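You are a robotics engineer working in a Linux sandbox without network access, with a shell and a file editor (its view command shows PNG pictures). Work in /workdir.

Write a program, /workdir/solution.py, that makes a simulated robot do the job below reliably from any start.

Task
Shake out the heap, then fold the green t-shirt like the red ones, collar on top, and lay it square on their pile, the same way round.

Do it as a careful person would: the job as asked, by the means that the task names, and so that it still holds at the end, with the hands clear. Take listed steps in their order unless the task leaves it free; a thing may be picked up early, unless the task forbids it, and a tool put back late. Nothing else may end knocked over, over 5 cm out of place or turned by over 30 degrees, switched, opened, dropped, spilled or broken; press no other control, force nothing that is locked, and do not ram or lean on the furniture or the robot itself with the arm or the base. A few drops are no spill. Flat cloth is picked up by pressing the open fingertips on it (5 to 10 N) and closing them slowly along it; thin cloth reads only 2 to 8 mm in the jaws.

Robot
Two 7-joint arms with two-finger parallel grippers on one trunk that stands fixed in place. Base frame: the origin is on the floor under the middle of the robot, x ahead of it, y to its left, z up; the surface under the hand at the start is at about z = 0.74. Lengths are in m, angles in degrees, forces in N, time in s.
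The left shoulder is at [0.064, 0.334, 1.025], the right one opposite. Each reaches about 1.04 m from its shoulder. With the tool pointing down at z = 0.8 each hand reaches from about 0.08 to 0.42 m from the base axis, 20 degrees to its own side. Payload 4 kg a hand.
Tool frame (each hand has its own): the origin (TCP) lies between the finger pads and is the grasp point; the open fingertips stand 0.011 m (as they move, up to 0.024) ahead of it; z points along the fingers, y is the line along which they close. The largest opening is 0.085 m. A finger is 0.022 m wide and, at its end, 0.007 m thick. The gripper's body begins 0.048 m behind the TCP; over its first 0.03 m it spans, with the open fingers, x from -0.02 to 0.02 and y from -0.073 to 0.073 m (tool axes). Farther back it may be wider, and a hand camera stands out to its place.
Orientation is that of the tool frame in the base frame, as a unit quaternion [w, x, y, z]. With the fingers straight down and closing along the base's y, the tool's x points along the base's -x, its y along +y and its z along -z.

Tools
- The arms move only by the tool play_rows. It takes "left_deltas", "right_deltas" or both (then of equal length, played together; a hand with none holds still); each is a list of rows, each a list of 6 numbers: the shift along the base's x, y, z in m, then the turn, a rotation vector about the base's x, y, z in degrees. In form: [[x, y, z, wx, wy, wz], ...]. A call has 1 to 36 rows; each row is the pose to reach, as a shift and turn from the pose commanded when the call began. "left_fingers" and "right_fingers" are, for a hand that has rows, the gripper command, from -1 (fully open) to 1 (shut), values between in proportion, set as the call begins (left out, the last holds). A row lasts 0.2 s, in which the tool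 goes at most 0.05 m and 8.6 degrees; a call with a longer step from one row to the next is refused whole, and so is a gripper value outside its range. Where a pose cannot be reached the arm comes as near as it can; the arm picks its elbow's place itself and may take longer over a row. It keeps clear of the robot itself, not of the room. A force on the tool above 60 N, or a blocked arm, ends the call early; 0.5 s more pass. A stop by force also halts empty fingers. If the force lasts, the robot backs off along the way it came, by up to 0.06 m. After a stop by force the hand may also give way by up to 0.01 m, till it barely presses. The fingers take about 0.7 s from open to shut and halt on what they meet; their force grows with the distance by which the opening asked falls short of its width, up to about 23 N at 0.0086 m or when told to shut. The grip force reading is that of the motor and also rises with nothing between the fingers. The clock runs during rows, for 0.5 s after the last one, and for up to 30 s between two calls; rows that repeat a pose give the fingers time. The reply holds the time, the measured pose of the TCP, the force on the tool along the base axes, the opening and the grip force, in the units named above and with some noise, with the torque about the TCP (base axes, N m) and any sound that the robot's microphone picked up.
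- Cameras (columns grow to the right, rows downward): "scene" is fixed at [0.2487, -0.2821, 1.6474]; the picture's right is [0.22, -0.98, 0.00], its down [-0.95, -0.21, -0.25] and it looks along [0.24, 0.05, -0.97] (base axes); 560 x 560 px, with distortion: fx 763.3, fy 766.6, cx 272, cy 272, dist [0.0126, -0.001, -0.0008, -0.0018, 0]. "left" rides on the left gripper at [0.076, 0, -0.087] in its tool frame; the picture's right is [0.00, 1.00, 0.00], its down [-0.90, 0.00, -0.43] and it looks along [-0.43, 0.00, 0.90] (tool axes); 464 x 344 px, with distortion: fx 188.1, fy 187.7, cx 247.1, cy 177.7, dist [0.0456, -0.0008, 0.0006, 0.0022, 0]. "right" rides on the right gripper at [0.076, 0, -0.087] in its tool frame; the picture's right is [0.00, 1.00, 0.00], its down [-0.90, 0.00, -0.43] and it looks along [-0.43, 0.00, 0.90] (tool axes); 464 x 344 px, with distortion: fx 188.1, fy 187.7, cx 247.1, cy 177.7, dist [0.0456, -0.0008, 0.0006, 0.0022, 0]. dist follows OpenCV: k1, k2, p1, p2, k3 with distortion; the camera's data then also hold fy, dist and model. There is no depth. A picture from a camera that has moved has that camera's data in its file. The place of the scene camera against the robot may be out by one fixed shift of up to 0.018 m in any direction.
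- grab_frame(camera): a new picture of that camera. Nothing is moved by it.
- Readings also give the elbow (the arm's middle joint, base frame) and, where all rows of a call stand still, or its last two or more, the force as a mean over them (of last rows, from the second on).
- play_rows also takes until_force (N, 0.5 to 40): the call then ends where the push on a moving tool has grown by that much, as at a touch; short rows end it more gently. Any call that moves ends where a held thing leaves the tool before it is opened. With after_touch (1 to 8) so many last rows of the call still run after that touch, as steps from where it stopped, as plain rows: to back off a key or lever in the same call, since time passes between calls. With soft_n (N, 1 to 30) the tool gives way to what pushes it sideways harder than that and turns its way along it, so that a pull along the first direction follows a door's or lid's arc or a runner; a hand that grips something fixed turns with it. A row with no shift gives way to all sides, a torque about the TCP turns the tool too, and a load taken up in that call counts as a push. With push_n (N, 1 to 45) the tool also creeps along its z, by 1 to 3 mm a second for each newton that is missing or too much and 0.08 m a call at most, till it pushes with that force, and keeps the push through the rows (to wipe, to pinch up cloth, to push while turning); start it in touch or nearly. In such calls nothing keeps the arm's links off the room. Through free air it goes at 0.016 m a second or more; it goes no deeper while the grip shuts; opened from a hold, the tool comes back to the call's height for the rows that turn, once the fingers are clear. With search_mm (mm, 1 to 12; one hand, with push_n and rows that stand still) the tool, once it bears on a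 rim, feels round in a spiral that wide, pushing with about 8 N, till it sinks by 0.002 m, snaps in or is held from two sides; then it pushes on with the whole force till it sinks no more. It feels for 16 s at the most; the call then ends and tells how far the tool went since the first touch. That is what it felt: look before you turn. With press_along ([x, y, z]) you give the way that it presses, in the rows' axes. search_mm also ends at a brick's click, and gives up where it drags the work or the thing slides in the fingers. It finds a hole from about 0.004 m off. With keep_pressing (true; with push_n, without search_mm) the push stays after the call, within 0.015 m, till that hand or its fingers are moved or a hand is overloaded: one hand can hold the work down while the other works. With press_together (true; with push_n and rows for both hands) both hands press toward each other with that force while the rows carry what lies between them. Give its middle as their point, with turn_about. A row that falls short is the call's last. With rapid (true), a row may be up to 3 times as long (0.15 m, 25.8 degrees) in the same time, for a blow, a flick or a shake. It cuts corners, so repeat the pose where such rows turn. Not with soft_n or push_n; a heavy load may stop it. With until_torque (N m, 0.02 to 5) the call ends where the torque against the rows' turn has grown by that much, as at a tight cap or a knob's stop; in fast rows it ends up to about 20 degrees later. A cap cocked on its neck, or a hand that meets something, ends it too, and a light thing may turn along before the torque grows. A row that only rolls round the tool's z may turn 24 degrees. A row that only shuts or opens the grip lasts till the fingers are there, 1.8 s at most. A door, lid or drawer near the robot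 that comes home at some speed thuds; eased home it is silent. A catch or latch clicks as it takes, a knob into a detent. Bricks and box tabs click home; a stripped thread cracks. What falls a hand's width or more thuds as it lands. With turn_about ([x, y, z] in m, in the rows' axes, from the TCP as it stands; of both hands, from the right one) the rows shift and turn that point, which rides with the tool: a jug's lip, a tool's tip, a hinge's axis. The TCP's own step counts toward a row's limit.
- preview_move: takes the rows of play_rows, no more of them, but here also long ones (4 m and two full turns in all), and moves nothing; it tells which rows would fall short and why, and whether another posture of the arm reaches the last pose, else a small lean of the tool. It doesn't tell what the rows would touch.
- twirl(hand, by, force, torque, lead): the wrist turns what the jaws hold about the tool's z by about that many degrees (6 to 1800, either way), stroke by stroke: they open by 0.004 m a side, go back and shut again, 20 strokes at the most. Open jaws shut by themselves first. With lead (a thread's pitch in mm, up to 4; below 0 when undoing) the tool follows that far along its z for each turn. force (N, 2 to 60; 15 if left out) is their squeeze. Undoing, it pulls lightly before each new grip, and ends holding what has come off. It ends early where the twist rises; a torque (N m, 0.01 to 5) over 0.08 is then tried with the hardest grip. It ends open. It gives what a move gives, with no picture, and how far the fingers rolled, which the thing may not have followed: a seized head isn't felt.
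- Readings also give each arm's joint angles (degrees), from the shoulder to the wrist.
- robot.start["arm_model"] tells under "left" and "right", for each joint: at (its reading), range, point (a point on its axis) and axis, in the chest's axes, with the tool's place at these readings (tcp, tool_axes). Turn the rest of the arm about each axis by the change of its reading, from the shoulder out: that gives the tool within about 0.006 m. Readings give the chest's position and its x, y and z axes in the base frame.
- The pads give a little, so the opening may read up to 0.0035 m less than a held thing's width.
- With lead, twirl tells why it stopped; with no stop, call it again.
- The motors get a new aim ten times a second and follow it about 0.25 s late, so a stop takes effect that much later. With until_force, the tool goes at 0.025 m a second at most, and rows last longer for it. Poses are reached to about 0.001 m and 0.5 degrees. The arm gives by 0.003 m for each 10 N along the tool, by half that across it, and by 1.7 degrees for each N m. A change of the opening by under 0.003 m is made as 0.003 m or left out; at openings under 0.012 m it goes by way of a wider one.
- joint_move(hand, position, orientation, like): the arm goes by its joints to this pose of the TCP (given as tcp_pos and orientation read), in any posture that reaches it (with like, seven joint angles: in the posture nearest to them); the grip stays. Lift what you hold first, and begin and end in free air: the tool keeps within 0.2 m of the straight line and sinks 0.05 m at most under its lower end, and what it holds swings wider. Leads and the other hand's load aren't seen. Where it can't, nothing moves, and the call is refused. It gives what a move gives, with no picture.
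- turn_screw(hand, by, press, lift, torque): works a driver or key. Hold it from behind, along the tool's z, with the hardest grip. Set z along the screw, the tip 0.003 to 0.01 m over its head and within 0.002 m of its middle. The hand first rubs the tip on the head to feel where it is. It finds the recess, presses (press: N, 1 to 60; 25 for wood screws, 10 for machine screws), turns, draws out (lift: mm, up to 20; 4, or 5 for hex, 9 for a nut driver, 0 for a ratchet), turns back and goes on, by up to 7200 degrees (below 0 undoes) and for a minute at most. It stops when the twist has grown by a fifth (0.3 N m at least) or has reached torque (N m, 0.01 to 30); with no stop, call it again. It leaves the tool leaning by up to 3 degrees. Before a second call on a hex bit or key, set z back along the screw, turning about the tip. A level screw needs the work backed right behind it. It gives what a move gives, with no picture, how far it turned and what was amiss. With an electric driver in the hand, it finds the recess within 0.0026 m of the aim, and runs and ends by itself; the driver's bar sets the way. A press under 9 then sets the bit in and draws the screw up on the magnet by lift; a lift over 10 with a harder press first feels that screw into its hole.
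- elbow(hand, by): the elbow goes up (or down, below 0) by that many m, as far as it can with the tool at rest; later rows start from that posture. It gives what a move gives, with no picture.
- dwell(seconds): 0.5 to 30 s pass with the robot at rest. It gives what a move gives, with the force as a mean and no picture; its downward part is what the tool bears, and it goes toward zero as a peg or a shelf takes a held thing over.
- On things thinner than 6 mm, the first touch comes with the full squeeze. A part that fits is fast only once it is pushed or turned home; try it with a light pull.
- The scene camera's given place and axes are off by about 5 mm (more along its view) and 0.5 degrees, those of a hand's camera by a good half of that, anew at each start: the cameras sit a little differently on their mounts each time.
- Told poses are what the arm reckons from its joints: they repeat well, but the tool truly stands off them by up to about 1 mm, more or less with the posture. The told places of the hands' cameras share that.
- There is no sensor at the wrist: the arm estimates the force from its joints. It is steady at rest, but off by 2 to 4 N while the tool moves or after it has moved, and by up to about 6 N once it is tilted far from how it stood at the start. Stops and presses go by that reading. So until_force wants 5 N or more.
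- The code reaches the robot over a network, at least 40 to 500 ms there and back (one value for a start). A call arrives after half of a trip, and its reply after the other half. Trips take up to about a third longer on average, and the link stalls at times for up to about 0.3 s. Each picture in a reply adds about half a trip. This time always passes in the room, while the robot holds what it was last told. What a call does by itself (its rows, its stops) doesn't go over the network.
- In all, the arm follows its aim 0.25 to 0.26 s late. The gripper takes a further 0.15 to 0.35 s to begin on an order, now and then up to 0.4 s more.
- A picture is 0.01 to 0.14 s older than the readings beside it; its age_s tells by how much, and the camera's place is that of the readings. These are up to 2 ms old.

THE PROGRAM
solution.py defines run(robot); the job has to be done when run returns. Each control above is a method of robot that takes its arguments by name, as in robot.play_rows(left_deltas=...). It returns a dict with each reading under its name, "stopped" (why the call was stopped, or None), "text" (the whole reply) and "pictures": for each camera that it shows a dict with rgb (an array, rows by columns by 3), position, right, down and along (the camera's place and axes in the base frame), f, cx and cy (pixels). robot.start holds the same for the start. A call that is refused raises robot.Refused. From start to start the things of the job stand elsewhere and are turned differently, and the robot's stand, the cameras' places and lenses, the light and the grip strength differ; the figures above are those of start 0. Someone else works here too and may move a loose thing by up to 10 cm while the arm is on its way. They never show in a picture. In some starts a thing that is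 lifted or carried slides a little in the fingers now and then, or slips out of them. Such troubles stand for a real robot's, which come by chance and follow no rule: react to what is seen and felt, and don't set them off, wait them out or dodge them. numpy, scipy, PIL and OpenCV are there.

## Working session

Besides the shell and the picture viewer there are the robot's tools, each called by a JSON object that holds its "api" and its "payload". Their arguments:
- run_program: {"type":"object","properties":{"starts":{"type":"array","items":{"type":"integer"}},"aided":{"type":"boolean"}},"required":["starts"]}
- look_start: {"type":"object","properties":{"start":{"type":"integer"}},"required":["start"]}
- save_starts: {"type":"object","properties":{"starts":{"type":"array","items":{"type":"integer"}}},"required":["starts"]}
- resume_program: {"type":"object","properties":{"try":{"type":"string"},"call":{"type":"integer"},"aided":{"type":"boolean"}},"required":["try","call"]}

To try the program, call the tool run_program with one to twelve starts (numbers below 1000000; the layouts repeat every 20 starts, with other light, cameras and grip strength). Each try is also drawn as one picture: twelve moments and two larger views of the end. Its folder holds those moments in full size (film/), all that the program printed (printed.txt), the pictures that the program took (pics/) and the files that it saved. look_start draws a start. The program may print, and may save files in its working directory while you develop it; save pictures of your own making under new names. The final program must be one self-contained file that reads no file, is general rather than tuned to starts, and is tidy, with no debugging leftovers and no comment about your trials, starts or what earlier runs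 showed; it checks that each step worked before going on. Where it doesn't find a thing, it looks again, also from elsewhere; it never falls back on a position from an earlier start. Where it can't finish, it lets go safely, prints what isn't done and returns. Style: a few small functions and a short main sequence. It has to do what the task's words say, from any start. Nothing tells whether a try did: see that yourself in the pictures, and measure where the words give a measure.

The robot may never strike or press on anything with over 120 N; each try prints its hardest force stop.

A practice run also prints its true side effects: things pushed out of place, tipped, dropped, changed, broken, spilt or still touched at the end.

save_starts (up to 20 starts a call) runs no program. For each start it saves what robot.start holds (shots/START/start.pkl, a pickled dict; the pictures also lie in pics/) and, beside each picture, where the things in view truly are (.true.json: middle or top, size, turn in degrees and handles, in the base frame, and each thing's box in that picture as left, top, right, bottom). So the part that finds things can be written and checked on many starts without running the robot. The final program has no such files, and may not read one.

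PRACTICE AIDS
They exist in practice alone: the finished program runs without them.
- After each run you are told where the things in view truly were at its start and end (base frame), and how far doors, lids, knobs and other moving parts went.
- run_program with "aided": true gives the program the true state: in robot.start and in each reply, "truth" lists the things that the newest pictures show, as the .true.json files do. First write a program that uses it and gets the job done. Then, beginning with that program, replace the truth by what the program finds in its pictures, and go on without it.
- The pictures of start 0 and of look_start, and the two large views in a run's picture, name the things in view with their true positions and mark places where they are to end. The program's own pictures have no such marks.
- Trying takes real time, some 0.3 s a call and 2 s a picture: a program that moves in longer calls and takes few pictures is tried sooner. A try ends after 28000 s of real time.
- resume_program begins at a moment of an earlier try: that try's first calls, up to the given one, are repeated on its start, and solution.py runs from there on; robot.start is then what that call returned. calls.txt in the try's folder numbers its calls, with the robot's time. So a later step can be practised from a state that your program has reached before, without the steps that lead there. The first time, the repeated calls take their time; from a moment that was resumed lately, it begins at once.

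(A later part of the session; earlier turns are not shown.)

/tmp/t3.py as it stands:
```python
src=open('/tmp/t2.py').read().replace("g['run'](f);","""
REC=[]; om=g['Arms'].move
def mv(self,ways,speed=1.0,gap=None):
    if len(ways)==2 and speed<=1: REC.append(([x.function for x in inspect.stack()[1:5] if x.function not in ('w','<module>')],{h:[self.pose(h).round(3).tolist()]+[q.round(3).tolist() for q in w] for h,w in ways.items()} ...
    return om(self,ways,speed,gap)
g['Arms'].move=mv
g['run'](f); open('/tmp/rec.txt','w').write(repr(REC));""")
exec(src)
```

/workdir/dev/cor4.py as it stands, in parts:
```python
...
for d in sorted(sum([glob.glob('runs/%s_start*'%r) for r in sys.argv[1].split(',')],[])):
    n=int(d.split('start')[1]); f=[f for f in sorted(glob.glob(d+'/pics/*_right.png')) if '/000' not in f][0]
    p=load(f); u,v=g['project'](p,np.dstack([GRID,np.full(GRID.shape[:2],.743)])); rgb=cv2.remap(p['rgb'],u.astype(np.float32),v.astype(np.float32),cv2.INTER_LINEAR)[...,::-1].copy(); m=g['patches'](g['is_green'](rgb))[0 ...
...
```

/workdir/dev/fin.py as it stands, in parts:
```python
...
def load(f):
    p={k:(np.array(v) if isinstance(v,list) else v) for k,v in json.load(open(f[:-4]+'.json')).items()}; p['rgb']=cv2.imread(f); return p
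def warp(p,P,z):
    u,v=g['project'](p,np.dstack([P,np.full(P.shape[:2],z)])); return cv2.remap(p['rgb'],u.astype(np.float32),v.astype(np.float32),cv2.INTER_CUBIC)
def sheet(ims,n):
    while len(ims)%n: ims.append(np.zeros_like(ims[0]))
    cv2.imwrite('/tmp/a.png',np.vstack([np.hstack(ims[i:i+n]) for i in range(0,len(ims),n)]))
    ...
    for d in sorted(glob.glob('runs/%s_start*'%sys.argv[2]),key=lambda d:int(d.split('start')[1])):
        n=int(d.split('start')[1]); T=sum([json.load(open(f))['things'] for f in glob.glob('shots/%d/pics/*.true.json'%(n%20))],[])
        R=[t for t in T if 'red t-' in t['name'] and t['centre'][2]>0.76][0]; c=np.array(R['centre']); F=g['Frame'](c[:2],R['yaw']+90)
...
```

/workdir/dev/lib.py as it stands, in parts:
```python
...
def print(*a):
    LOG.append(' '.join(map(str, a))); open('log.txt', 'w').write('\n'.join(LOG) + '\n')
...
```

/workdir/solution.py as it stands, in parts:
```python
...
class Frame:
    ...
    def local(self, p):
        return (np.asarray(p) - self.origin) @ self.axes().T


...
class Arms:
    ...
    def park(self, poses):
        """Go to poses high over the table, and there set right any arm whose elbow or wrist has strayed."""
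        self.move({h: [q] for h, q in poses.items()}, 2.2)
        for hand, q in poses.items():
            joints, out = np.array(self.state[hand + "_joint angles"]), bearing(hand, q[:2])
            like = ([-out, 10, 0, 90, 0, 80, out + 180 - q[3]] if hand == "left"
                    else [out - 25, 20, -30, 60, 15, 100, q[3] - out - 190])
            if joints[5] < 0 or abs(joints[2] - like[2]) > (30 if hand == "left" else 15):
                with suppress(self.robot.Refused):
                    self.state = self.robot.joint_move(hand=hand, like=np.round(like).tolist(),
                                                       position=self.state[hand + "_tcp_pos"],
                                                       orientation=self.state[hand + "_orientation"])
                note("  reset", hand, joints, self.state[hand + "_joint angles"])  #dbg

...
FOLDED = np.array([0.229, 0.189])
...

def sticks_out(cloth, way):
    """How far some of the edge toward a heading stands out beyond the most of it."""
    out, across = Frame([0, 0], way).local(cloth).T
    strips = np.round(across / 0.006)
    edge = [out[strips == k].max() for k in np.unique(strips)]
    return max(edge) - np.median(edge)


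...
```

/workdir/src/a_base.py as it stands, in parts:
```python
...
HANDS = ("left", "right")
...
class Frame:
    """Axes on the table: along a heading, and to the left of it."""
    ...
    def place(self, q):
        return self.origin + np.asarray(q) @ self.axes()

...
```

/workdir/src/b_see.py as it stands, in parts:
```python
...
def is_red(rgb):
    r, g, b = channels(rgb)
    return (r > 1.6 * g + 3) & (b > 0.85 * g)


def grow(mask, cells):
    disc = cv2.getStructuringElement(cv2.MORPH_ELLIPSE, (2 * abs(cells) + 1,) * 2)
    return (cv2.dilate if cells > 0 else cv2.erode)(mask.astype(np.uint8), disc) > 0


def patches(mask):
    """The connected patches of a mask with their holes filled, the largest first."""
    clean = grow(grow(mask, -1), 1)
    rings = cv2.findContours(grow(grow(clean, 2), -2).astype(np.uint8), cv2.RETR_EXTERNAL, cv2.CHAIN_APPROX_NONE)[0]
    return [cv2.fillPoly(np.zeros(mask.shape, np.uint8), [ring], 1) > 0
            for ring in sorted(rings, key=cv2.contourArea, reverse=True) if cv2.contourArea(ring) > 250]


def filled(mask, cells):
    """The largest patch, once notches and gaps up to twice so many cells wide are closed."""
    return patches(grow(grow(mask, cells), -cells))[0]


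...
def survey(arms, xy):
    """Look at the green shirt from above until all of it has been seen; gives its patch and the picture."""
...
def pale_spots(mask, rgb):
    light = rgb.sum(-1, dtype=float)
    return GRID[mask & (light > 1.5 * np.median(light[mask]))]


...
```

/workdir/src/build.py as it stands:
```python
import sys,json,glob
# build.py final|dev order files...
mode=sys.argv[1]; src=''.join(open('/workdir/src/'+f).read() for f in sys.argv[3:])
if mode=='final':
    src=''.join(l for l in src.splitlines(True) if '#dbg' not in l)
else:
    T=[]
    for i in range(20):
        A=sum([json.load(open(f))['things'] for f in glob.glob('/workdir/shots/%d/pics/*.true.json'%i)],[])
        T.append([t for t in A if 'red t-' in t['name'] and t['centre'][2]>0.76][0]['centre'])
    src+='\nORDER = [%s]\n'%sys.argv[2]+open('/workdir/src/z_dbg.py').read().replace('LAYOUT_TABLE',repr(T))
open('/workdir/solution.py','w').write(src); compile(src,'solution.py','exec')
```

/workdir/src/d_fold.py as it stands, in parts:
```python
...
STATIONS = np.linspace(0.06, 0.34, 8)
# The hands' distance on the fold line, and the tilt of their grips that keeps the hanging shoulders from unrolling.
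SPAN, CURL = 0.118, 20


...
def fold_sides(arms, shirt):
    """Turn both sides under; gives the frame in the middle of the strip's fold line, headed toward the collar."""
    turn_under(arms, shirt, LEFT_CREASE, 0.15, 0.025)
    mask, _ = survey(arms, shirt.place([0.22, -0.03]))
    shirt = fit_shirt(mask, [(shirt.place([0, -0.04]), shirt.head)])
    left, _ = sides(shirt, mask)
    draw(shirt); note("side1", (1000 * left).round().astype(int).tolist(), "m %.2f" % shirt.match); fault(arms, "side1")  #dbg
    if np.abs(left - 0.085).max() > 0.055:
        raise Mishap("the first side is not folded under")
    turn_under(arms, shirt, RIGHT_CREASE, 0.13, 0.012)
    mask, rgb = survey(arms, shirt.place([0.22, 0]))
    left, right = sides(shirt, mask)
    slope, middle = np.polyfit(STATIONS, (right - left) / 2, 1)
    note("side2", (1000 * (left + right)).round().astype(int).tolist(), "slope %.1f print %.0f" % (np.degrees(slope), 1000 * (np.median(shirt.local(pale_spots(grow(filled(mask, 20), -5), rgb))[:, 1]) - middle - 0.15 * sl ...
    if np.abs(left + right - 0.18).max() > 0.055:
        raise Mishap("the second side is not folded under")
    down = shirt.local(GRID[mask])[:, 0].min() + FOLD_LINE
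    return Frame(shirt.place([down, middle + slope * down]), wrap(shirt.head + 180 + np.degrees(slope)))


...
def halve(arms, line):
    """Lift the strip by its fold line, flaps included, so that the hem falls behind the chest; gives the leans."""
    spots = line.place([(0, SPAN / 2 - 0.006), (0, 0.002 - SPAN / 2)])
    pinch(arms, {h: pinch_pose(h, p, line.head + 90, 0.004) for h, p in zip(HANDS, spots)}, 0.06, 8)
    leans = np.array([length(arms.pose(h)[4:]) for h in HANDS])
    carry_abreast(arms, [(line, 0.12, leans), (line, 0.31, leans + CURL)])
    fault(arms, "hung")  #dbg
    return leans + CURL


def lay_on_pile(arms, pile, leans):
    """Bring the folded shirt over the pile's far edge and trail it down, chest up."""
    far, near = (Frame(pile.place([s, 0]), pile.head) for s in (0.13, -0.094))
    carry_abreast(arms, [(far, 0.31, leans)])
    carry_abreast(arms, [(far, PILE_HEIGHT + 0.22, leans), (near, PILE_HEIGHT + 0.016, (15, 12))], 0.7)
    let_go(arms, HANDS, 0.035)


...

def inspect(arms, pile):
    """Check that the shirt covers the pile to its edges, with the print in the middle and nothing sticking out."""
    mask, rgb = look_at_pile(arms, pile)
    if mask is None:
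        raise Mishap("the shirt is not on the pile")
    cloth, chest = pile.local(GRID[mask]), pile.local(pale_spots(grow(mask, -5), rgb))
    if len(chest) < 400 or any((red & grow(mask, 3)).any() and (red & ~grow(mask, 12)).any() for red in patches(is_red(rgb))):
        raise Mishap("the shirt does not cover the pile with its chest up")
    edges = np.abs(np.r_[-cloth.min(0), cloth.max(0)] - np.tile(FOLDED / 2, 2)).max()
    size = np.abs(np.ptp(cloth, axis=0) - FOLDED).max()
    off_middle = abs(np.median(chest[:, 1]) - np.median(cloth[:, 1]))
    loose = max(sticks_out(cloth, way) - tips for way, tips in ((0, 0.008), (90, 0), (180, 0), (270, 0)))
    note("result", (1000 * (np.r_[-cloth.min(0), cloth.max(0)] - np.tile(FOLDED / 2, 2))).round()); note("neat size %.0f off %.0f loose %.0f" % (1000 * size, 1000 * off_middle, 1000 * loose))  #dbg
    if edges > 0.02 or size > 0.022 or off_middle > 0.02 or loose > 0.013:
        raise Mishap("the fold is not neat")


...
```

View /tmp/a.png

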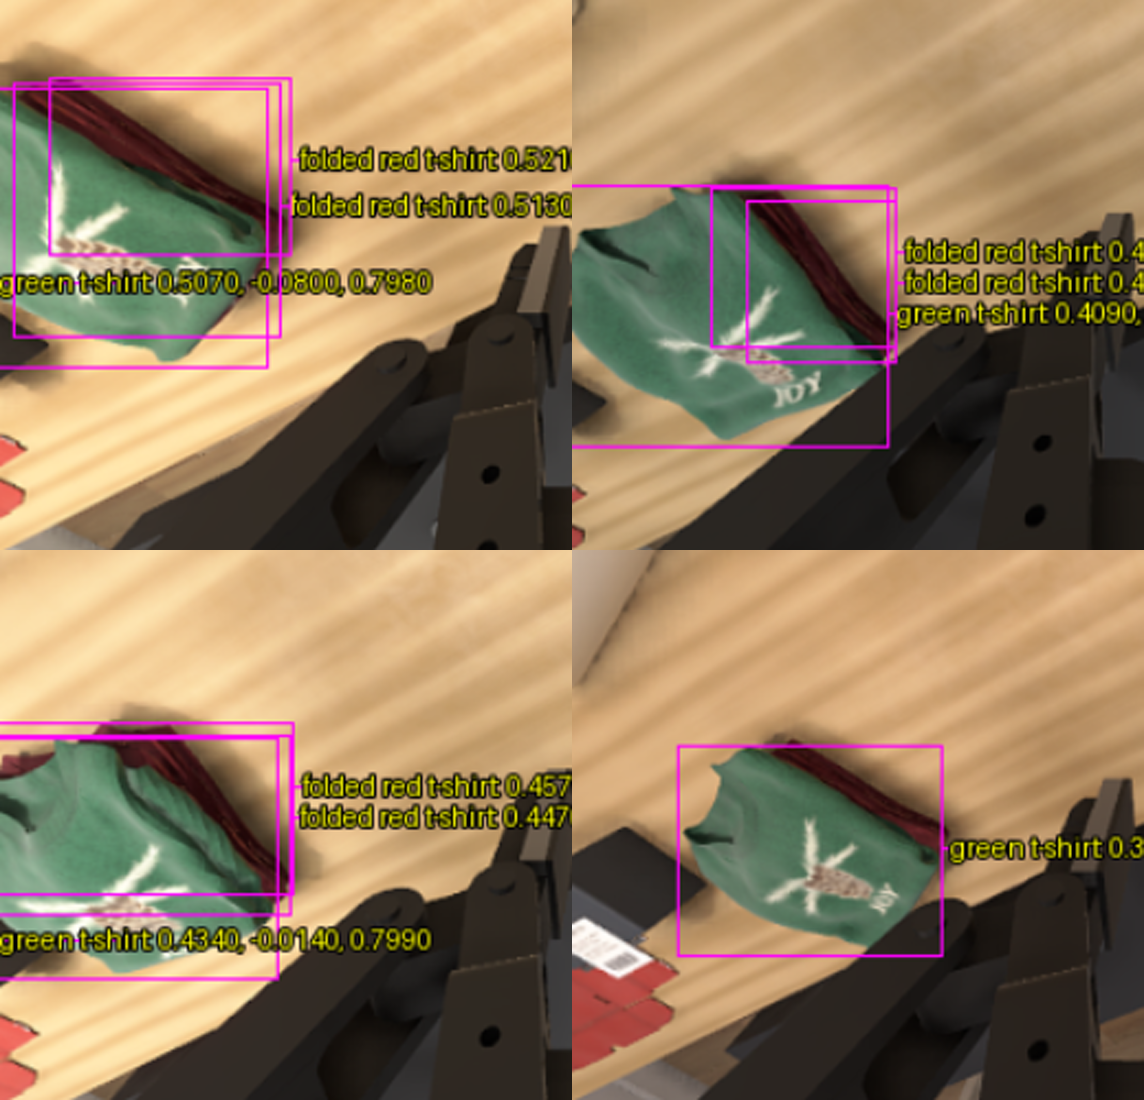

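```bash
cd /workdir/src; mkdir -p old034; cp a_base.py b_see.py c_act.py d_fold.py old034/; python - <<'E'
s=open('d_fold.py').read()
def rep(a,b):
    global s
    assert s.count(a)==1,a
    s=s.replace(a,b)
rep("""# The hands' distance on the fold line, and the tilt of their grips that keeps the hanging shoulders from unrolling.
SPAN, CURL = 0.118, 20
""","""# The hands' distance on the fold line, and the tilt of each grip that keeps the hanging shoulder from unrolling.
SPAN = 0.118
CURL = np.array([26, 20])
""")
rep("""    mask, rgb = survey(arms, shirt.place([0.22, 0]))""","""    mask, _ = survey(arms, shirt.place([0.22, 0]))""")
rep("pale_spots(grow(filled(mask, 20), -5), rgb))","pale_spots(grow(filled(mask, 20), -5), _))")
rep("""for h, p in zip(HANDS, spots)}, 0.06, 8)""","""for h, p in zip(HANDS, spots)}, gap=0.06, force=8)""")
rep("""(Frame(pile.place([s, 0]), pile.head) for s in (0.13, -0.094))""","""(Frame(pile.place(q), pile.head) for q in ([0.13, -0.004], [-0.094, 0]))""")
rep('''def inspect(arms, pile):''','''def red_shows(mask, rgb):
    """Whether more than a narrow rim of a red shirt looks out from under a patch."""
    return any((red & grow(mask, 3)).any() and (red & ~grow(mask, 12)).any() for red in patches(is_red(rgb)))


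def inspect(arms, pile):''')
rep("""    if len(chest) < 400 or any((red & grow(mask, 3)).any() and (red & ~grow(mask, 12)).any() for red in patches(is_red(rgb))):""","""    if len(chest) < 400 or red_shows(mask, rgb):""")
open('d_fold.py','w').write(s)
E
python build.py final 0 a_base.py b_see.py c_act.py d_fold.py; cd /workdir; awk 'length>120{print FILENAME": "FNR": "length}' solution.py; wc -l solution.py; grep -nE "note\(|say\(|show\(|mark\(|fault\(|draw\(|dbg|V\[|ORDER" solution.py; python -m pyflakes solution.py 2>/dev/null; cat dev/t3.py | head -60
```

```text
806 solution.py
import sys; sys.path.insert(0,'/workdir/dev')
from fake2 import *
G=(50,110,70); PP=[float(x) for x in sys.argv[3:6]] or [.46,0,10]; n=int(sys.argv[1])
S={'k':'heap'}
def rect(F,a,b,w): return F.place([(a,w),(b,w),(b,-w),(a,-w)])
def script(g,f,st):
    F=g['Frame']; B=g['BOARD']; B=F(B.place([.418,0]),B.head+180); P=g['PATTERN']; PL=F(PP[:2],PP[2]); out=[(rect(PL,-.11,.11,.09),(170,50,70))]; k=S['k']
    if st[0]=='draw_out': return out+[(g['LANE'].place([(.15,0),(.3,.06),(.61,0),(.3,-.06)]),G)]
    if k=='heap': out+=[(rect(F([.5,-.4],0),-.1,.1,.1),G)]
    if k=='T': out+=[(np.array([(.67,-.26),(.63,-.73),(.45,-.6),(.35,-.36)]),G)]
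    if k=='hem': T=F([.75,-.5],175); out+=[(T.place(P[P[:,0]>.1]),G)]
    if k=='flat': out+=[(B.place(P),G),(rect(B,.12,.2,.03),(230,230,220))]
    if k in ('one','two'): out+=[(B.place(np.clip(P,[-1,-.085],[1,1 if k=='one' else .085])-[0,.04]),G),(rect(B,.12,.2,.03),(230,230,220))]
    if k=='bundle': out+=[(rect(PL,-.112,.112,.096),G),(rect(PL,-.06,.02,.03),(230,230,220))]
    return out
g,f=start(script,n)
def hook(name,new):
    o=g[name]
    def w(*a,**k):
        r=o(*a,**k); S['k']=new() if callable(new) else new; return r
    g[name]=w
hook('shake_wide',lambda:'T' if S['k']=='heap' else 'hem'); hook('spread','flat'); hook('turn_under',lambda:'one' if S['k']=='flat' else 'two'); hook('lay_on_pile','bundle')
hook('take_off','heap')
if len(sys.argv)>2 and 'setup' in g: g['setup']=lambda r:g.__setitem__('LAYOUT',int(sys.argv[2]))
g['run'](f); print('dry ok',f.s['time'])
```

```bash
cd /tmp/dry && python /workdir/dev/t3.py 4 | tail -3; cp /workdir/solution.py /workdir/src/final035.py
```

```text
near arms 0.13 [ 0.37 -0.51  0.88] [ 0.69 -0.44  0.89] ['move', 'turn_under', 'w', 'fold_sides']
dry ok 120.50000000000004
```

{"api": "run_program", "payload": {"starts": [121,122,124,125,128,129,130,131,133,135,137,138]}}

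```text
start 121: the program ran to its end; ended at 198 s after 79 calls; force stops 0; side effects: none; picture: runs/035_start121/film.png
truly, at the start (base frame, m): green t-shirt middle [0.491, -0.403, 0.77], its own corners (two of the hem, then the upper outer ends) [[0.562, -0.395, 0.742], [0.507, -0.401, 0.741], [0.455, -0.301, 0.741], [0.551, -0.478, 0.741]], the middle of its top edge [0.405, -0.376, 0.744], 20% lying open; folded red t-shirt middle [0.429, 0.011, 0.771], turned -70.0 degrees; folded red t-shirt middle [0.437, 0.021, 0.75], turned -73.0 degrees; address label middle [0.408, 0.26, 0.815], turned -90.0 degrees; label feeder middle [0.451, 0.26, 0.777], turned -90.0 degrees
truly, at the end (base frame, m): green t-shirt middle [0.417, 0.007, 0.798], its own corners (two of the hem, then the upper outer ends) [[0.467, 0.08, 0.783], [0.496, -0.005, 0.787], [0.46, 0.007, 0.792], [0.452, 0.029, 0.783]], the middle of its top edge [0.526, 0.032, 0.783], 29% lying open; folded red t-shirt middle [0.429, 0.011, 0.771], turned -70.0 degrees; address label middle [0.408, 0.26, 0.815], turned -90.0 degrees; folded red t-shirt middle [0.437, 0.021, 0.75], turned -73.0 degrees
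truly, parts that move: red mailer right lid wing turns from 90 (shut) to 0 (open) degrees: 0 at the start, 0 to 0 on the way, 0 at the end; red mailer right inner wall turns from 90 (shut) to 0 (open) degrees: 0 at the start, 0 to 0 on the way, 0 at the end; red mailer right wall top turns from 90 (shut) to 0 (open) degrees: 0 at the start, 0 to 0 on the way, 0 at the end; red mailer right outer wall turns from 90 (shut) to 0 (open) degrees: -0 at the start, -0 to -0 on the way, -0 at the end; red mailer right front ear turns from 90 (shut) to 0 (open) degrees: -0 at the start, -0 to -0 on the way, -0 at the end; red mailer right back ear turns from 90 (shut) to 0 (open) degrees: 0 at the start, 0 to 0 on the way, 0 at the end

start 122: the program ran to its end; ended at 1105 s after 437 calls; force stops 0; side effects: none; picture: runs/035_start122/film.png
truly, at the start (base frame, m): green t-shirt middle [0.559, -0.327, 0.77], its own corners (two of the hem, then the upper outer ends) [[0.488, -0.335, 0.742], [0.543, -0.329, 0.741], [0.595, -0.429, 0.741], [0.499, -0.252, 0.741]], the middle of its top edge [0.645, -0.354, 0.744], 20% lying open; folded red t-shirt middle [0.489, 0.053, 0.771], turned -90.0 degrees; folded red t-shirt middle [0.499, 0.055, 0.75], turned -93.0 degrees; address label middle [0.458, 0.31, 0.815], turned -90.0 degrees
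truly, at the end (base frame, m): green t-shirt middle [0.477, 0.046, 0.797], its own corners (two of the hem, then the upper outer ends) [[0.545, 0.121, 0.79], [0.542, 0.027, 0.788], [0.519, 0.038, 0.783], [0.52, 0.071, 0.786]], the middle of its top edge [0.596, 0.036, 0.788], 29% lying open; folded red t-shirt middle [0.488, 0.053, 0.771], turned -90.0 degrees; folded red t-shirt middle [0.499, 0.055, 0.75], turned -93.0 degrees; address label middle [0.458, 0.31, 0.815], turned -90.0 degrees
truly, parts that move: red mailer right inner wall turns from 90 (shut) to 0 (open) degrees: 0 at the start, 0 to 0 on the way, 0 at the end; red mailer right wall top turns from 90 (shut) to 0 (open) degrees: 0 at the start, 0 to 0 on the way, 0 at the end; red mailer right outer wall turns from 90 (shut) to 0 (open) degrees: -0 at the start, -0 to -0 on the way, -0 at the end; red mailer right front ear turns from 90 (shut) to 0 (open) degrees: -0 at the start, -0 to -0 on the way, -0 at the end; red mailer right back ear turns from 90 (shut) to 0 (open) degrees: 0 at the start, 0 to 0 on the way, 0 at the end
This attempt failed: the fold is not neat
This attempt failed: the fold is not neat

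start 124: the program ran to its end; ended at 189 s after 74 calls; force stops 0; side effects: none; picture: runs/035_start124/film.png
truly, at the start (base frame, m): green t-shirt middle [0.609, -0.427, 0.77], its own corners (two of the hem, then the upper outer ends) [[0.539, -0.435, 0.742], [0.594, -0.429, 0.741], [0.645, -0.529, 0.741], [0.549, -0.352, 0.741]], the middle of its top edge [0.695, -0.454, 0.744], 20% lying open; folded red t-shirt middle [0.58, -0.047, 0.771], turned -62.0 degrees; folded red t-shirt middle [0.586, -0.043, 0.75], turned -64.0 degrees; address label middle [0.508, 0.21, 0.815], turned -90.0 degrees
truly, at the end (base frame, m): green t-shirt middle [0.562, -0.048, 0.797], its own corners (two of the hem, then the upper outer ends) [[0.608, 0.026, 0.784], [0.642, -0.05, 0.789], [0.605, -0.045, 0.788], [0.592, -0.008, 0.787]], the middle of its top edge [0.66, -0.001, 0.783], 28% lying open; address label middle [0.508, 0.21, 0.815], turned -90.0 degrees; folded red t-shirt middle [0.58, -0.047, 0.771], turned -62.0 degrees; folded red t-shirt middle [0.586, -0.043, 0.75], turned -64.0 degrees
truly, parts that move: red mailer right inner wall turns from 90 (shut) to 0 (open) degrees: 0 at the start, 0 to 0 on the way, 0 at the end; red mailer right wall top turns from 90 (shut) to 0 (open) degrees: 0 at the start, 0 to 0 on the way, 0 at the end; red mailer right outer wall turns from 90 (shut) to 0 (open) degrees: -0 at the start, -0 to -0 on the way, -0 at the end; red mailer right front ear turns from 90 (shut) to 0 (open) degrees: -0 at the start, -0 to -0 on the way, -0 at the end; red mailer right back ear turns from 90 (shut) to 0 (open) degrees: 0 at the start, 0 to 0 on the way, 0 at the end; red mailer right lid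 wing turns from 90 (shut) to 0 (open) degrees: 0 at the start, 0 to 0 on the way, 0 at the end

start 125: the program ran to its end; ended at 245 s after 88 calls; force stops 0; side effects: none; picture: runs/035_start125/film.png
truly, at the start (base frame, m): green t-shirt middle [0.559, -0.277, 0.77], its own corners (two of the hem, then the upper outer ends) [[0.488, -0.285, 0.742], [0.543, -0.279, 0.741], [0.595, -0.379, 0.741], [0.499, -0.202, 0.741]], the middle of its top edge [0.645, -0.304, 0.744], 20% lying open; folded red t-shirt middle [0.485, 0.101, 0.771], turned -75.0 degrees; folded red t-shirt middle [0.495, 0.113, 0.75], turned -78.0 degrees; address label middle [0.458, 0.36, 0.815], turned -90.0 degrees
truly, at the end (base frame, m): green t-shirt middle [0.472, 0.098, 0.797], its own corners (two of the hem, then the upper outer ends) [[0.539, 0.205, 0.789], [0.542, 0.077, 0.792], [0.523, 0.133, 0.798], [0.521, 0.095, 0.792]], the middle of its top edge [0.575, 0.13, 0.785], 29% lying open; folded red t-shirt middle [0.485, 0.101, 0.771], turned -75.0 degrees; folded red t-shirt middle [0.495, 0.113, 0.75], turned -78.0 degrees; address label middle [0.458, 0.36, 0.815], turned -90.0 degrees
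truly, parts that move: red mailer right inner wall turns from 90 (shut) to 0 (open) degrees: 0 at the start, 0 to 0 on the way, 0 at the end; red mailer right wall top turns from 90 (shut) to 0 (open) degrees: 0 at the start, 0 to 0 on the way, 0 at the end; red mailer right outer wall turns from 90 (shut) to 0 (open) degrees: -0 at the start, -0 to -0 on the way, -0 at the end; red mailer right front ear turns from 90 (shut) to 0 (open) degrees: -0 at the start, -0 to -0 on the way, -0 at the end

start 128: the program ran to its end; ended at 221 s after 92 calls; force stops 0; side effects: none; picture: runs/035_start128/film.png
truly, at the start (base frame, m): green t-shirt middle [0.491, -0.303, 0.77], its own corners (two of the hem, then the upper outer ends) [[0.562, -0.295, 0.742], [0.507, -0.301, 0.741], [0.455, -0.201, 0.741], [0.551, -0.378, 0.741]], the middle of its top edge [0.405, -0.276, 0.744], 20% lying open; folded red t-shirt middle [0.435, 0.06, 0.771], turned -100.0 degrees; address label middle [0.408, 0.36, 0.815], turned -90.0 degrees
truly, at the end (base frame, m): green t-shirt middle [0.421, 0.066, 0.797], its own corners (two of the hem, then the upper outer ends) [[0.498, 0.089, 0.787], [0.475, 0.033, 0.79], [0.458, 0.034, 0.783], [0.469, 0.07, 0.785]], the middle of its top edge [0.535, 0.043, 0.783], 28% lying open; folded red t-shirt middle [0.435, 0.06, 0.771], turned -100.0 degrees; folded red t-shirt middle [0.445, 0.057, 0.75], turned -102.0 degrees
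truly, parts that move: red mailer right inner wall turns from 90 (shut) to 0 (open) degrees: 0 at the start, 0 to 0 on the way, 0 at the end; red mailer right wall top turns from 90 (shut) to 0 (open) degrees: 0 at the start, 0 to 0 on the way, 0 at the end; red mailer right outer wall turns from 90 (shut) to 0 (open) degrees: -0 at the start, -0 to -0 on the way, -0 at the end; red mailer right front ear turns from 90 (shut) to 0 (open) degrees: -0 at the start, -0 to -0 on the way, -0 at the end; red mailer right back ear turns from 90 (shut) to 0 (open) degrees: 0 at the start, 0 to 0 on the way, 0 at the end

start 129: the program ran to its end; ended at 874 s after 348 calls; force stops 0; side effects: none; picture: runs/035_start129/film.png
truly, at the start (base frame, m): green t-shirt middle [0.509, -0.377, 0.77], its own corners (two of the hem, then the upper outer ends) [[0.438, -0.385, 0.742], [0.493, -0.379, 0.741], [0.545, -0.479, 0.741], [0.449, -0.302, 0.741]], the middle of its top edge [0.595, -0.404, 0.744], 20% lying open; folded red t-shirt middle [0.377, -0.014, 0.771], turned -66.0 degrees; folded red t-shirt middle [0.385, -0.008, 0.75], turned -68.0 degrees; shirt basket middle [0.801, -0.035, 0.782], turned -76.0 degrees; address label middle [0.408, 0.26, 0.815], turned -90.0 degrees; label feeder middle [0.451, 0.26, 0.777], turned -90.0 degrees
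truly, at the end (base frame, m): green t-shirt middle [0.365, -0.024, 0.798], its own corners (two of the hem, then the upper outer ends) [[0.378, 0.085, 0.789], [0.433, -0.031, 0.8], [0.424, -0.01, 0.79], [0.394, 0.018, 0.783]], the middle of its top edge [0.475, 0.021, 0.786], 29% lying open; folded red t-shirt middle [0.377, -0.014, 0.771], turned -66.0 degrees; folded red t-shirt middle [0.385, -0.008, 0.75], turned -68.0 degrees
truly, parts that move: red mailer right lid wing turns from 90 (shut) to 0 (open) degrees: 0 at the start, 0 to 0 on the way, 0 at the end; red mailer right inner wall turns from 90 (shut) to 0 (open) degrees: 0 at the start, 0 to 0 on the way, 0 at the end; red mailer right wall top turns from 90 (shut) to 0 (open) degrees: 0 at the start, 0 to 0 on the way, 0 at the end; red mailer right outer wall turns from 90 (shut) to 0 (open) degrees: -0 at the start, -0 to -0 on the way, -0 at the end; red mailer right back ear turns from 90 (shut) to 0 (open) degrees: 0 at the start, 0 to 0 on the way, 0 at the end; red mailer right front ear turns from 90 (shut) to 0 (open) degrees: -0 at the start, -0 to -0 on the way, -0 at the end
This attempt failed: the fold is not neat

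start 130: the program ran to its end; ended at 232 s after 95 calls; force stops 0; side effects: none; picture: runs/035_start130/film.png
truly, at the start (base frame, m): green t-shirt middle [0.509, -0.377, 0.77], its own corners (two of the hem, then the upper outer ends) [[0.438, -0.385, 0.742], [0.493, -0.379, 0.741], [0.545, -0.479, 0.741], [0.449, -0.302, 0.741]], the middle of its top edge [0.595, -0.404, 0.744], 20% lying open; folded red t-shirt middle [0.465, -0.105, 0.771], turned -99.0 degrees; folded red t-shirt middle [0.475, -0.108, 0.75], turned -102.0 degrees; shirt basket middle [0.799, -0.014, 0.782], turned -91.0 degrees; address label middle [0.408, 0.26, 0.815], turned -90.0 degrees; label feeder middle [0.451, 0.26, 0.777], turned -90.0 degrees
truly, at the end (base frame, m): green t-shirt middle [0.452, -0.096, 0.797], its own corners (two of the hem, then the upper outer ends) [[0.532, -0.062, 0.793], [0.511, -0.156, 0.785], [0.495, -0.122, 0.787], [0.507, -0.084, 0.787]], the middle of its top edge [0.56, -0.125, 0.783], 28% lying open; folded red t-shirt middle [0.465, -0.105, 0.771], turned -99.0 degrees; folded red t-shirt middle [0.475, -0.108, 0.75], turned -102.0 degrees
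truly, parts that move: red mailer right inner wall turns from 90 (shut) to 0 (open) degrees: 0 at the start, 0 to 0 on the way, 0 at the end

start 131: the program ran to its end; ended at 264 s after 106 calls; force stops 0; side effects: none; picture: runs/035_start131/film.png
truly, at the start (base frame, m): green t-shirt middle [0.492, -0.402, 0.77], its own corners (two of the hem, then the upper outer ends) [[0.562, -0.394, 0.742], [0.507, -0.401, 0.741], [0.455, -0.301, 0.741], [0.551, -0.478, 0.741]], the middle of its top edge [0.405, -0.376, 0.744], 20% lying open; folded red t-shirt middle [0.419, -0.084, 0.771], turned -69.0 degrees; folded red t-shirt middle [0.427, -0.076, 0.75], turned -72.0 degrees; address label middle [0.408, 0.26, 0.815], turned -90.0 degrees; label feeder middle [0.451, 0.26, 0.777], turned -90.0 degrees
truly, at the end (base frame, m): green t-shirt middle [0.407, -0.09, 0.798], its own corners (two of the hem, then the upper outer ends) [[0.425, 0.019, 0.792], [0.474, -0.127, 0.789], [0.457, -0.082, 0.784], [0.434, -0.053, 0.785]], the middle of its top edge [0.52, -0.042, 0.783], 30% lying open; folded red t-shirt middle [0.419, -0.084, 0.771], turned -69.0 degrees; folded red t-shirt middle [0.427, -0.076, 0.75], turned -72.0 degrees
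truly, parts that move: red mailer right lid wing turns from 90 (shut) to 0 (open) degrees: 0 at the start, 0 to 0 on the way, 0 at the end; red mailer right inner wall turns from 90 (shut) to 0 (open) degrees: 0 at the start, 0 to 0 on the way, 0 at the end

start 133: the program ran to its end; ended at 1182 s after 457 calls; force stops 0; side effects: none; picture: runs/035_start133/film.png
truly, at the start (base frame, m): green t-shirt middle [0.509, -0.327, 0.77], its own corners (two of the hem, then the upper outer ends) [[0.438, -0.335, 0.742], [0.493, -0.329, 0.741], [0.545, -0.429, 0.741], [0.449, -0.252, 0.741]], the middle of its top edge [0.595, -0.354, 0.744], 20% lying open; folded red t-shirt middle [0.406, 0.107, 0.771], turned -79.0 degrees; folded red t-shirt middle [0.416, 0.119, 0.75], turned -82.0 degrees; shirt basket middle [0.787, 0.069, 0.782], turned -85.0 degrees
truly, at the end (base frame, m): green t-shirt middle [0.392, 0.104, 0.797], its own corners (two of the hem, then the upper outer ends) [[0.46, 0.177, 0.786], [0.456, 0.099, 0.796], [0.446, 0.099, 0.786], [0.437, 0.132, 0.784]], the middle of its top edge [0.51, 0.117, 0.783], 30% lying open; folded red t-shirt middle [0.405, 0.107, 0.771], turned -79.0 degrees; address label middle [0.408, 0.31, 0.815], turned -90.0 degrees; folded red t-shirt middle [0.416, 0.119, 0.75], turned -82.0 degrees
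truly, parts that move: red mailer right inner wall turns from 90 (shut) to 0 (open) degrees: 0 at the start, 0 to 0 on the way, 0 at the end; red mailer right wall top turns from 90 (shut) to 0 (open) degrees: 0 at the start, 0 to 0 on the way, 0 at the end; red mailer right outer wall turns from 90 (shut) to 0 (open) degrees: -0 at the start, -0 to -0 on the way, -0 at the end; red mailer right front ear turns from 90 (shut) to 0 (open) degrees: -0 at the start, -0 to -0 on the way, -0 at the end; red mailer right back ear turns from 90 (shut) to 0 (open) degrees: 0 at the start, 0 to 0 on the way, 0 at the end; red mailer right lid wing turns from 90 (shut) to 0 (open) degrees: 0 at the start, 0 to 0 on the way, 0 at the end
This attempt failed: the fold is not neat
This attempt failed: the fold is not neat
Shaking out again: the cloth is not in the fingers

start 135: the program ran to its end; ended at 253 s after 98 calls; force stops 0; side effects: none; picture: runs/035_start135/film.png
truly, at the start (base frame, m): green t-shirt middle [0.491, -0.403, 0.77], its own corners (two of the hem, then the upper outer ends) [[0.562, -0.395, 0.742], [0.507, -0.401, 0.741], [0.455, -0.301, 0.741], [0.551, -0.478, 0.741]], the middle of its top edge [0.405, -0.376, 0.744], 20% lying open; folded red t-shirt middle [0.388, -0.062, 0.771], turned -98.0 degrees; folded red t-shirt middle [0.398, -0.065, 0.75], turned -101.0 degrees; address label middle [0.408, 0.26, 0.815], turned -90.0 degrees; label feeder middle [0.451, 0.26, 0.777], turned -90.0 degrees
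truly, at the end (base frame, m): green t-shirt middle [0.373, -0.053, 0.797], its own corners (two of the hem, then the upper outer ends) [[0.448, -0.042, 0.79], [0.425, -0.099, 0.792], [0.428, -0.073, 0.785], [0.415, -0.042, 0.784]], the middle of its top edge [0.482, -0.072, 0.783], 29% lying open; folded red t-shirt middle [0.388, -0.062, 0.771], turned -98.0 degrees; folded red t-shirt middle [0.398, -0.065, 0.75], turned -101.0 degrees
truly, parts that move: red mailer right inner wall turns from 90 (shut) to 0 (open) degrees: 0 at the start, 0 to 0 on the way, 0 at the end; red mailer right wall top turns from 90 (shut) to 0 (open) degrees: 0 at the start, 0 to 0 on the way, 0 at the end; red mailer right outer wall turns from 90 (shut) to 0 (open) degrees: -0 at the start, -0 to -0 on the way, -0 at the end; red mailer right back ear turns from 90 (shut) to 0 (open) degrees: 0 at the start, 0 to 0 on the way, 0 at the end; red mailer right lid wing turns from 90 (shut) to 0 (open) degrees: 0 at the start, 0 to 0 on the way, 0 at the end

start 137: the program ran to its end; ended at 853 s after 318 calls; force stops 0; side effects: none; picture: runs/035_start137/film.png
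truly, at the start (base frame, m): green t-shirt middle [0.491, -0.353, 0.77], its own corners (two of the hem, then the upper outer ends) [[0.562, -0.345, 0.742], [0.507, -0.351, 0.741], [0.455, -0.251, 0.741], [0.551, -0.428, 0.741]], the middle of its top edge [0.405, -0.326, 0.744], 20% lying open; folded red t-shirt middle [0.419, -0.031, 0.771], turned -97.0 degrees; folded red t-shirt middle [0.429, -0.034, 0.75], turned -99.0 degrees; address label middle [0.408, 0.31, 0.815], turned -90.0 degrees; label feeder middle [0.451, 0.31, 0.777], turned -90.0 degrees
truly, at the end (base frame, m): green t-shirt middle [0.41, -0.021, 0.798], its own corners (two of the hem, then the upper outer ends) [[0.464, -0.014, 0.787], [0.466, -0.073, 0.787], [0.462, -0.045, 0.784], [0.454, -0.039, 0.786]], the middle of its top edge [0.522, -0.04, 0.783], 29% lying open; folded red t-shirt middle [0.418, -0.031, 0.771], turned -97.0 degrees; folded red t-shirt middle [0.429, -0.034, 0.75], turned -99.0 degrees
truly, parts that move: red mailer right inner wall turns from 90 (shut) to 0 (open) degrees: 0 at the start, 0 to 0 on the way, 0 at the end; red mailer right wall top turns from 90 (shut) to 0 (open) degrees: 0 at the start, 0 to 0 on the way, 0 at the end; red mailer right outer wall turns from 90 (shut) to 0 (open) degrees: -0 at the start, -0 to -0 on the way, -0 at the end; red mailer right back ear turns from 90 (shut) to 0 (open) degrees: 0 at the start, 0 to 0 on the way, 0 at the end; red mailer right lid wing turns from 90 (shut) to 0 (open) degrees: 0 at the start, 0 to 0 on the way, 0 at the end; red mailer right front ear turns from 90 (shut) to 0 (open) degrees: -0 at the start, -0 to -0 on the way, -0 at the end
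This attempt failed: the fold is not neat

start 138: the program ran to its end; ended at 211 s after 87 calls; force stops 0; side effects: none; picture: runs/035_start138/film.png
truly, at the start (base frame, m): green t-shirt middle [0.509, -0.377, 0.77], its own corners (two of the hem, then the upper outer ends) [[0.438, -0.385, 0.742], [0.493, -0.379, 0.741], [0.545, -0.479, 0.741], [0.449, -0.302, 0.741]], the middle of its top edge [0.595, -0.404, 0.744], 20% lying open; folded red t-shirt middle [0.43, -0.078, 0.771], turned -60.0 degrees; folded red t-shirt middle [0.436, -0.073, 0.75], turned -62.0 degrees; address label middle [0.408, 0.26, 0.815], turned -90.0 degrees; label feeder middle [0.451, 0.26, 0.777], turned -90.0 degrees
truly, at the end (base frame, m): green t-shirt middle [0.414, -0.082, 0.798], its own corners (two of the hem, then the upper outer ends) [[0.458, -0.023, 0.789], [0.483, -0.06, 0.798], [0.467, -0.069, 0.788], [0.442, -0.053, 0.794]], the middle of its top edge [0.509, -0.032, 0.783], 28% lying open; folded red t-shirt middle [0.43, -0.078, 0.771], turned -60.0 degrees; folded red t-shirt middle [0.436, -0.073, 0.75], turned -62.0 degrees
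```

```bash
cd /workdir; python dev/fin.py end 035; cat dev/chk.py
```

```text
121 edges near -4 far -2 right 0 left 11 size -7 10
122 edges near 1 far 9 right 15 left -6 size 9 8
124 edges near 6 far -12 right -6 left 11 size -7 4
125 edges near 0 far -3 right 3 left 8 size -4 10
128 edges near 4 far 3 right -4 left 8 size 6 3
129 edges near 5 far 3 right 5 left 1 size 7 5
130 edges near 3 far -5 right 1 left 11 size -3 11
131 edges near -4 far 12 right 9 left 1 size 7 9
133 edges near 4 far 0 right 1 left 9 size 3 9
135 edges near 5 far -6 right -10 left 16 size -2 5
137 edges near -1 far 5 right -1 left 15 size 3 13
138 edges near 4 far -6 right -6 left 11 size -3 4
# chk.py RUNS : the program's own measures of the last picture
import sys; sys.path.insert(0,'/workdir/dev')
from fin import *
GRID=g['GRID']; FOLDED=np.array([.229,.189]); grow=g['grow']; patches=g['patches']
def plan(f,z):
    p=load(f); u,v=g['project'](p,np.dstack([GRID,np.full(GRID.shape[:2],z)])); return cv2.remap(p['rgb'],u.astype(np.float32),v.astype(np.float32),cv2.INTER_LINEAR)[...,::-1].copy()
for d in sorted(sum([glob.glob('runs/%s_start*'%r) for r in sys.argv[1].split(',')],[])):
    F=sorted(glob.glob(d+'/pics/*_left.png')); pile=None
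    for f in F[-2::-1]:
        R=[m for m in patches(g['is_red'](plan(f,.78))) if m.sum()*4e-6>.022 and g['length'](GRID[m].mean(0)-[.47,0])<.2]
        if R: pile=g['box'](R[0],10); break
    if pile is None: continue
    rgb=plan(F[-1],.792); top=(np.abs(pile.local(GRID))<FOLDED/2).all(-1); parts=[p for p in patches(g['is_green'](rgb)) if (p&top).any()]
    if not parts: continue
    mask=patches(grow(grow(np.any(parts,0),20),-20))[0]; cloth=pile.local(GRID[mask]); chest=pile.local(g['pale_spots'](grow(mask,-5),rgb))
    edges=np.r_[-cloth.min(0),cloth.max(0)]-np.tile(FOLDED/2,2); lo,hi=np.percentile(cloth,[5,95],axis=0); mid,body=(lo+hi)/2,(hi-lo)/.9
    st=np.r_[mid-cloth.min(0),cloth.max(0)-mid]-np.tile(body/2,2); r=lambda x:(1000*np.array(x)).round().astype(int)
    from scipy import ndimage
    def so(way):
        al,ac=g['Frame']([0,0],way).local(cloth).T; rows=np.round(ac/.006).astype(int); e=np.array([al[rows==k].max() for k in np.unique(rows)]); return e.max()-np.median(e)
    print(d[5:].replace('_start',':'),r([so(w) for w in (180,-90,0,90)]),end=' | ') if len(sys.argv)>2 else 0
    if len(sys.argv)<3 and abs(edges).max()<.04: print(d[5:],'edges',r(edges),'size',r(np.ptp(cloth,axis=0)-FOLDED),'sticks',r(st),'print',r(np.median(chest[:,1])-mid[1]),r(np.median(chest[:,1])))
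```

View /tmp/a.png

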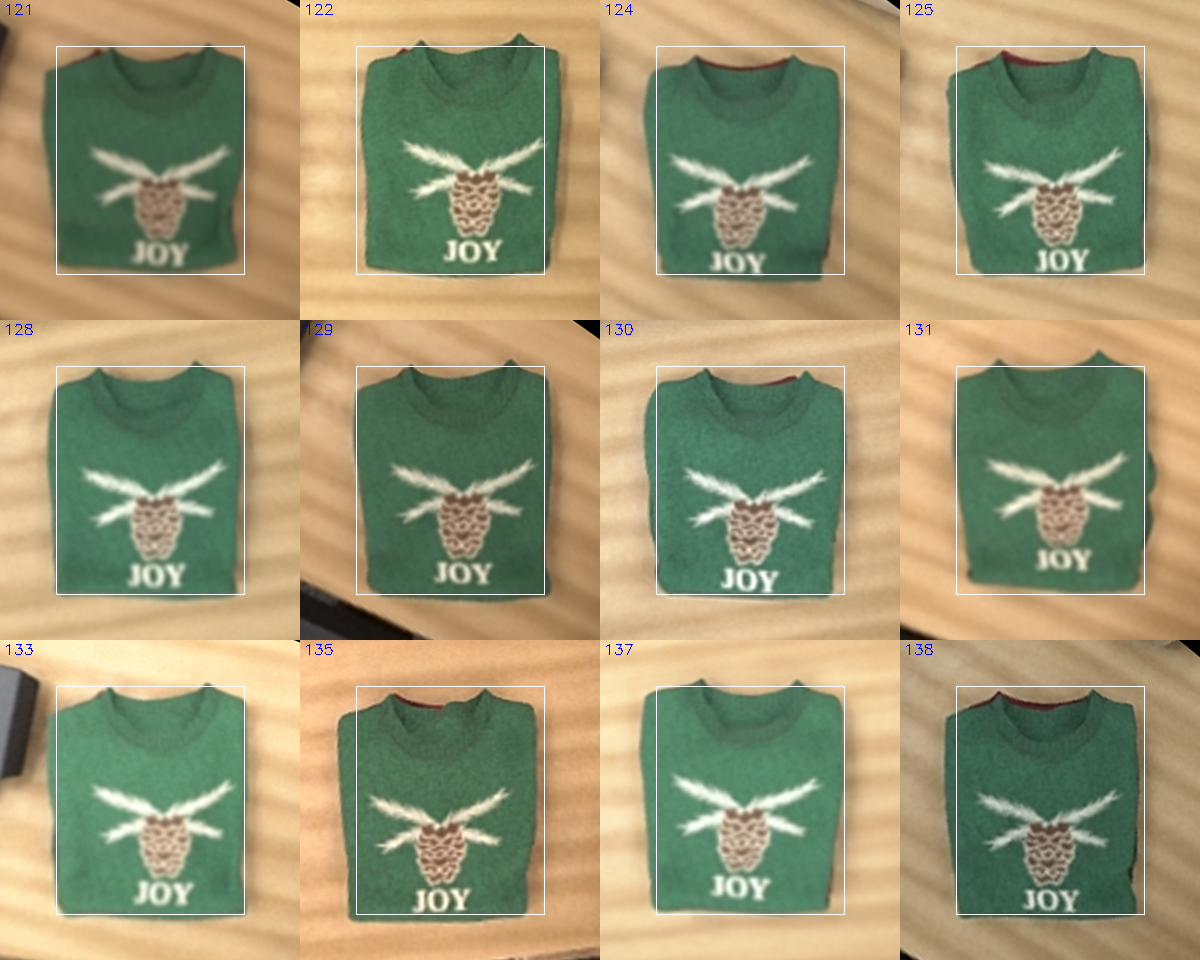

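```bash
cd /workdir; cat > dev/rej.py <<'E'
# rej.py RUN : every folded-shirt picture of a final build with the program's own measures
import sys; sys.path.insert(0,'/workdir/dev')
from fin import *
s={}; exec(open('/workdir/solution.py').read(),s)
GRID=s['GRID']; FOLDED=s['FOLDED']; grow=s['grow']; patches=s['patches']
def plan(p,z): return warp(p,GRID,z)[...,::-1].copy()
ims=[]; r=lambda x:(1000*np.array(x)).round().astype(int)
for d in sorted(glob.glob('runs/%s_start*'%sys.argv[1])):
    n=int(d.split('start')[1]); T=sum([json.load(open(f))['things'] for f in glob.glob('shots/%d/pics/*.true.json'%(n%20))],[])
    R=[t for t in T if 'red t-' in t['name'] and t['centre'][2]>0.76][0]; F=s['Frame'](R['centre'][:2],R['yaw']+90)
    pile=None; fresh=False; L=sorted(glob.glob(d+'/pics/*_left.png'))[1:]
    for f in L:
        p=load(f)
        if np.linalg.norm(p['position'][:2]-R['centre'][:2])>.25 or p['position'][1]<-.2: continue
        Rm=[m for m in patches(s['is_red'](plan(p,.78))) if m.sum()*4e-6>.022 and s['length'](GRID[m].mean(0)-F.origin)<.05]
        if Rm: pile=s['box'](Rm[0],10); fresh=True; continue
        if not fresh: continue
        fresh=False
        rgb=plan(p,.792); top=(np.abs(pile.local(GRID))<FOLDED/2).all(-1); parts=[q for q in patches(s['is_green'](rgb)) if (q&top).any()]
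        if not parts: continue
        mask=s['filled'](np.any(parts,0),20); cloth=pile.local(GRID[mask]); chest=pile.local(s['pale_spots'](grow(mask,-5),rgb))
        print(n,os.path.basename(f)[:3],'OK ' if f==L[-1] else 'REJ','edges',r(np.r_[-cloth.min(0),cloth.max(0)]-np.tile(FOLDED/2,2)),'size',r(np.ptp(cloth,axis=0)-FOLDED),'off',r(np.median(chest[:,1])-np.median(cloth[:,1])),'loose far/left/near/right',r([s['sticks_out'](cloth,w) for w in (0,90,180,270)]))
        if f!=L[-1]:
            u,v=np.meshgrid(np.arange(300),np.arange(320)); m=warp(p,F.place(np.dstack([(160-v)*.001,(150-u)*.001])),.792)
            cv2.rectangle(m,(150-94,160-114),(150+94,160+114),(255,255,255),1); cv2.putText(m,'%d %s'%(n,os.path.basename(f)[:3]),(3,14),0,0.5,(255,0,0),1)
            prev=[q for q in sorted(glob.glob(d+'/pics/*_right.png')) if q<f][-1]
            u,v=np.meshgrid(np.arange(300),np.arange(320)); ims+=[warp(load(prev),np.dstack([0.85-v*.002,-0.12-u*.002]),.745),m]
sheet(ims,4)
E
python dev/rej.py 035
```

```text
121 103 OK  edges [-3  4 -7  5] size [-10   9] off -13 loose far/left/near/right [11  8  3  5]
122 108 REJ edges [-1  8 13 -7] size [13  1] off -2 loose far/left/near/right [16 14  2  4]
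122 377 REJ edges [-5 10  3  9] size [-1 19] off -12 loose far/left/near/right [10 14  2  6]
122 494 OK  edges [ 1 12  7 -5] size [9 7] off -8 loose far/left/near/right [14  4  4  5]
124 100 OK  edges [  3  -2 -11   7] size [-8  5] off 8 loose far/left/near/right [10  9  3  6]
125 116 OK  edges [ 1  2 -7  7] size [-6 10] off -5 loose far/left/near/right [14  8  2  3]
128 120 OK  edges [3 0 2 3] size [5 3] off -7 loose far/left/near/right [15  5  3  5]
129 222 REJ edges [ 1  9  7 15] size [ 8 24] off -9 loose far/left/near/right [11 17  3  4]
129 402 OK  edges [5 3 2 2] size [6 5] off -5 loose far/left/near/right [13  9  4  3]
130 123 OK  edges [ 2  2 -7  9] size [-5 11] off -6 loose far/left/near/right [10  7  2  6]
131 137 OK  edges [-1  7  8  2] size [7 9] off -5 loose far/left/near/right [16  6  5  9]
133 106 REJ edges [6 4 2 2] size [8 6] off -8 loose far/left/near/right [18 15  5  5]
133 276 REJ edges [ 4  3  6 16] size [10 19] off -7 loose far/left/near/right [18 18  4  4]
133 517 OK  edges [2 3 0 6] size [2 9] off -11 loose far/left/near/right [12  8  3  2]
135 128 OK  edges [ 1 -3 -5  9] size [-4  6] off -1 loose far/left/near/right [11  7  1  3]
137 144 REJ edges [-1 14 -2 12] size [-3 26] off 6 loose far/left/near/right [11  6  2 16]
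137 369 OK  edges [ 1  1  1 12] size [ 1 13] off 1 loose far/left/near/right [9 6 3 5]
138 112 OK  edges [ 3 -3 -6  8] size [-4  4] off -4 loose far/left/near/right [14  5  2  3]
```

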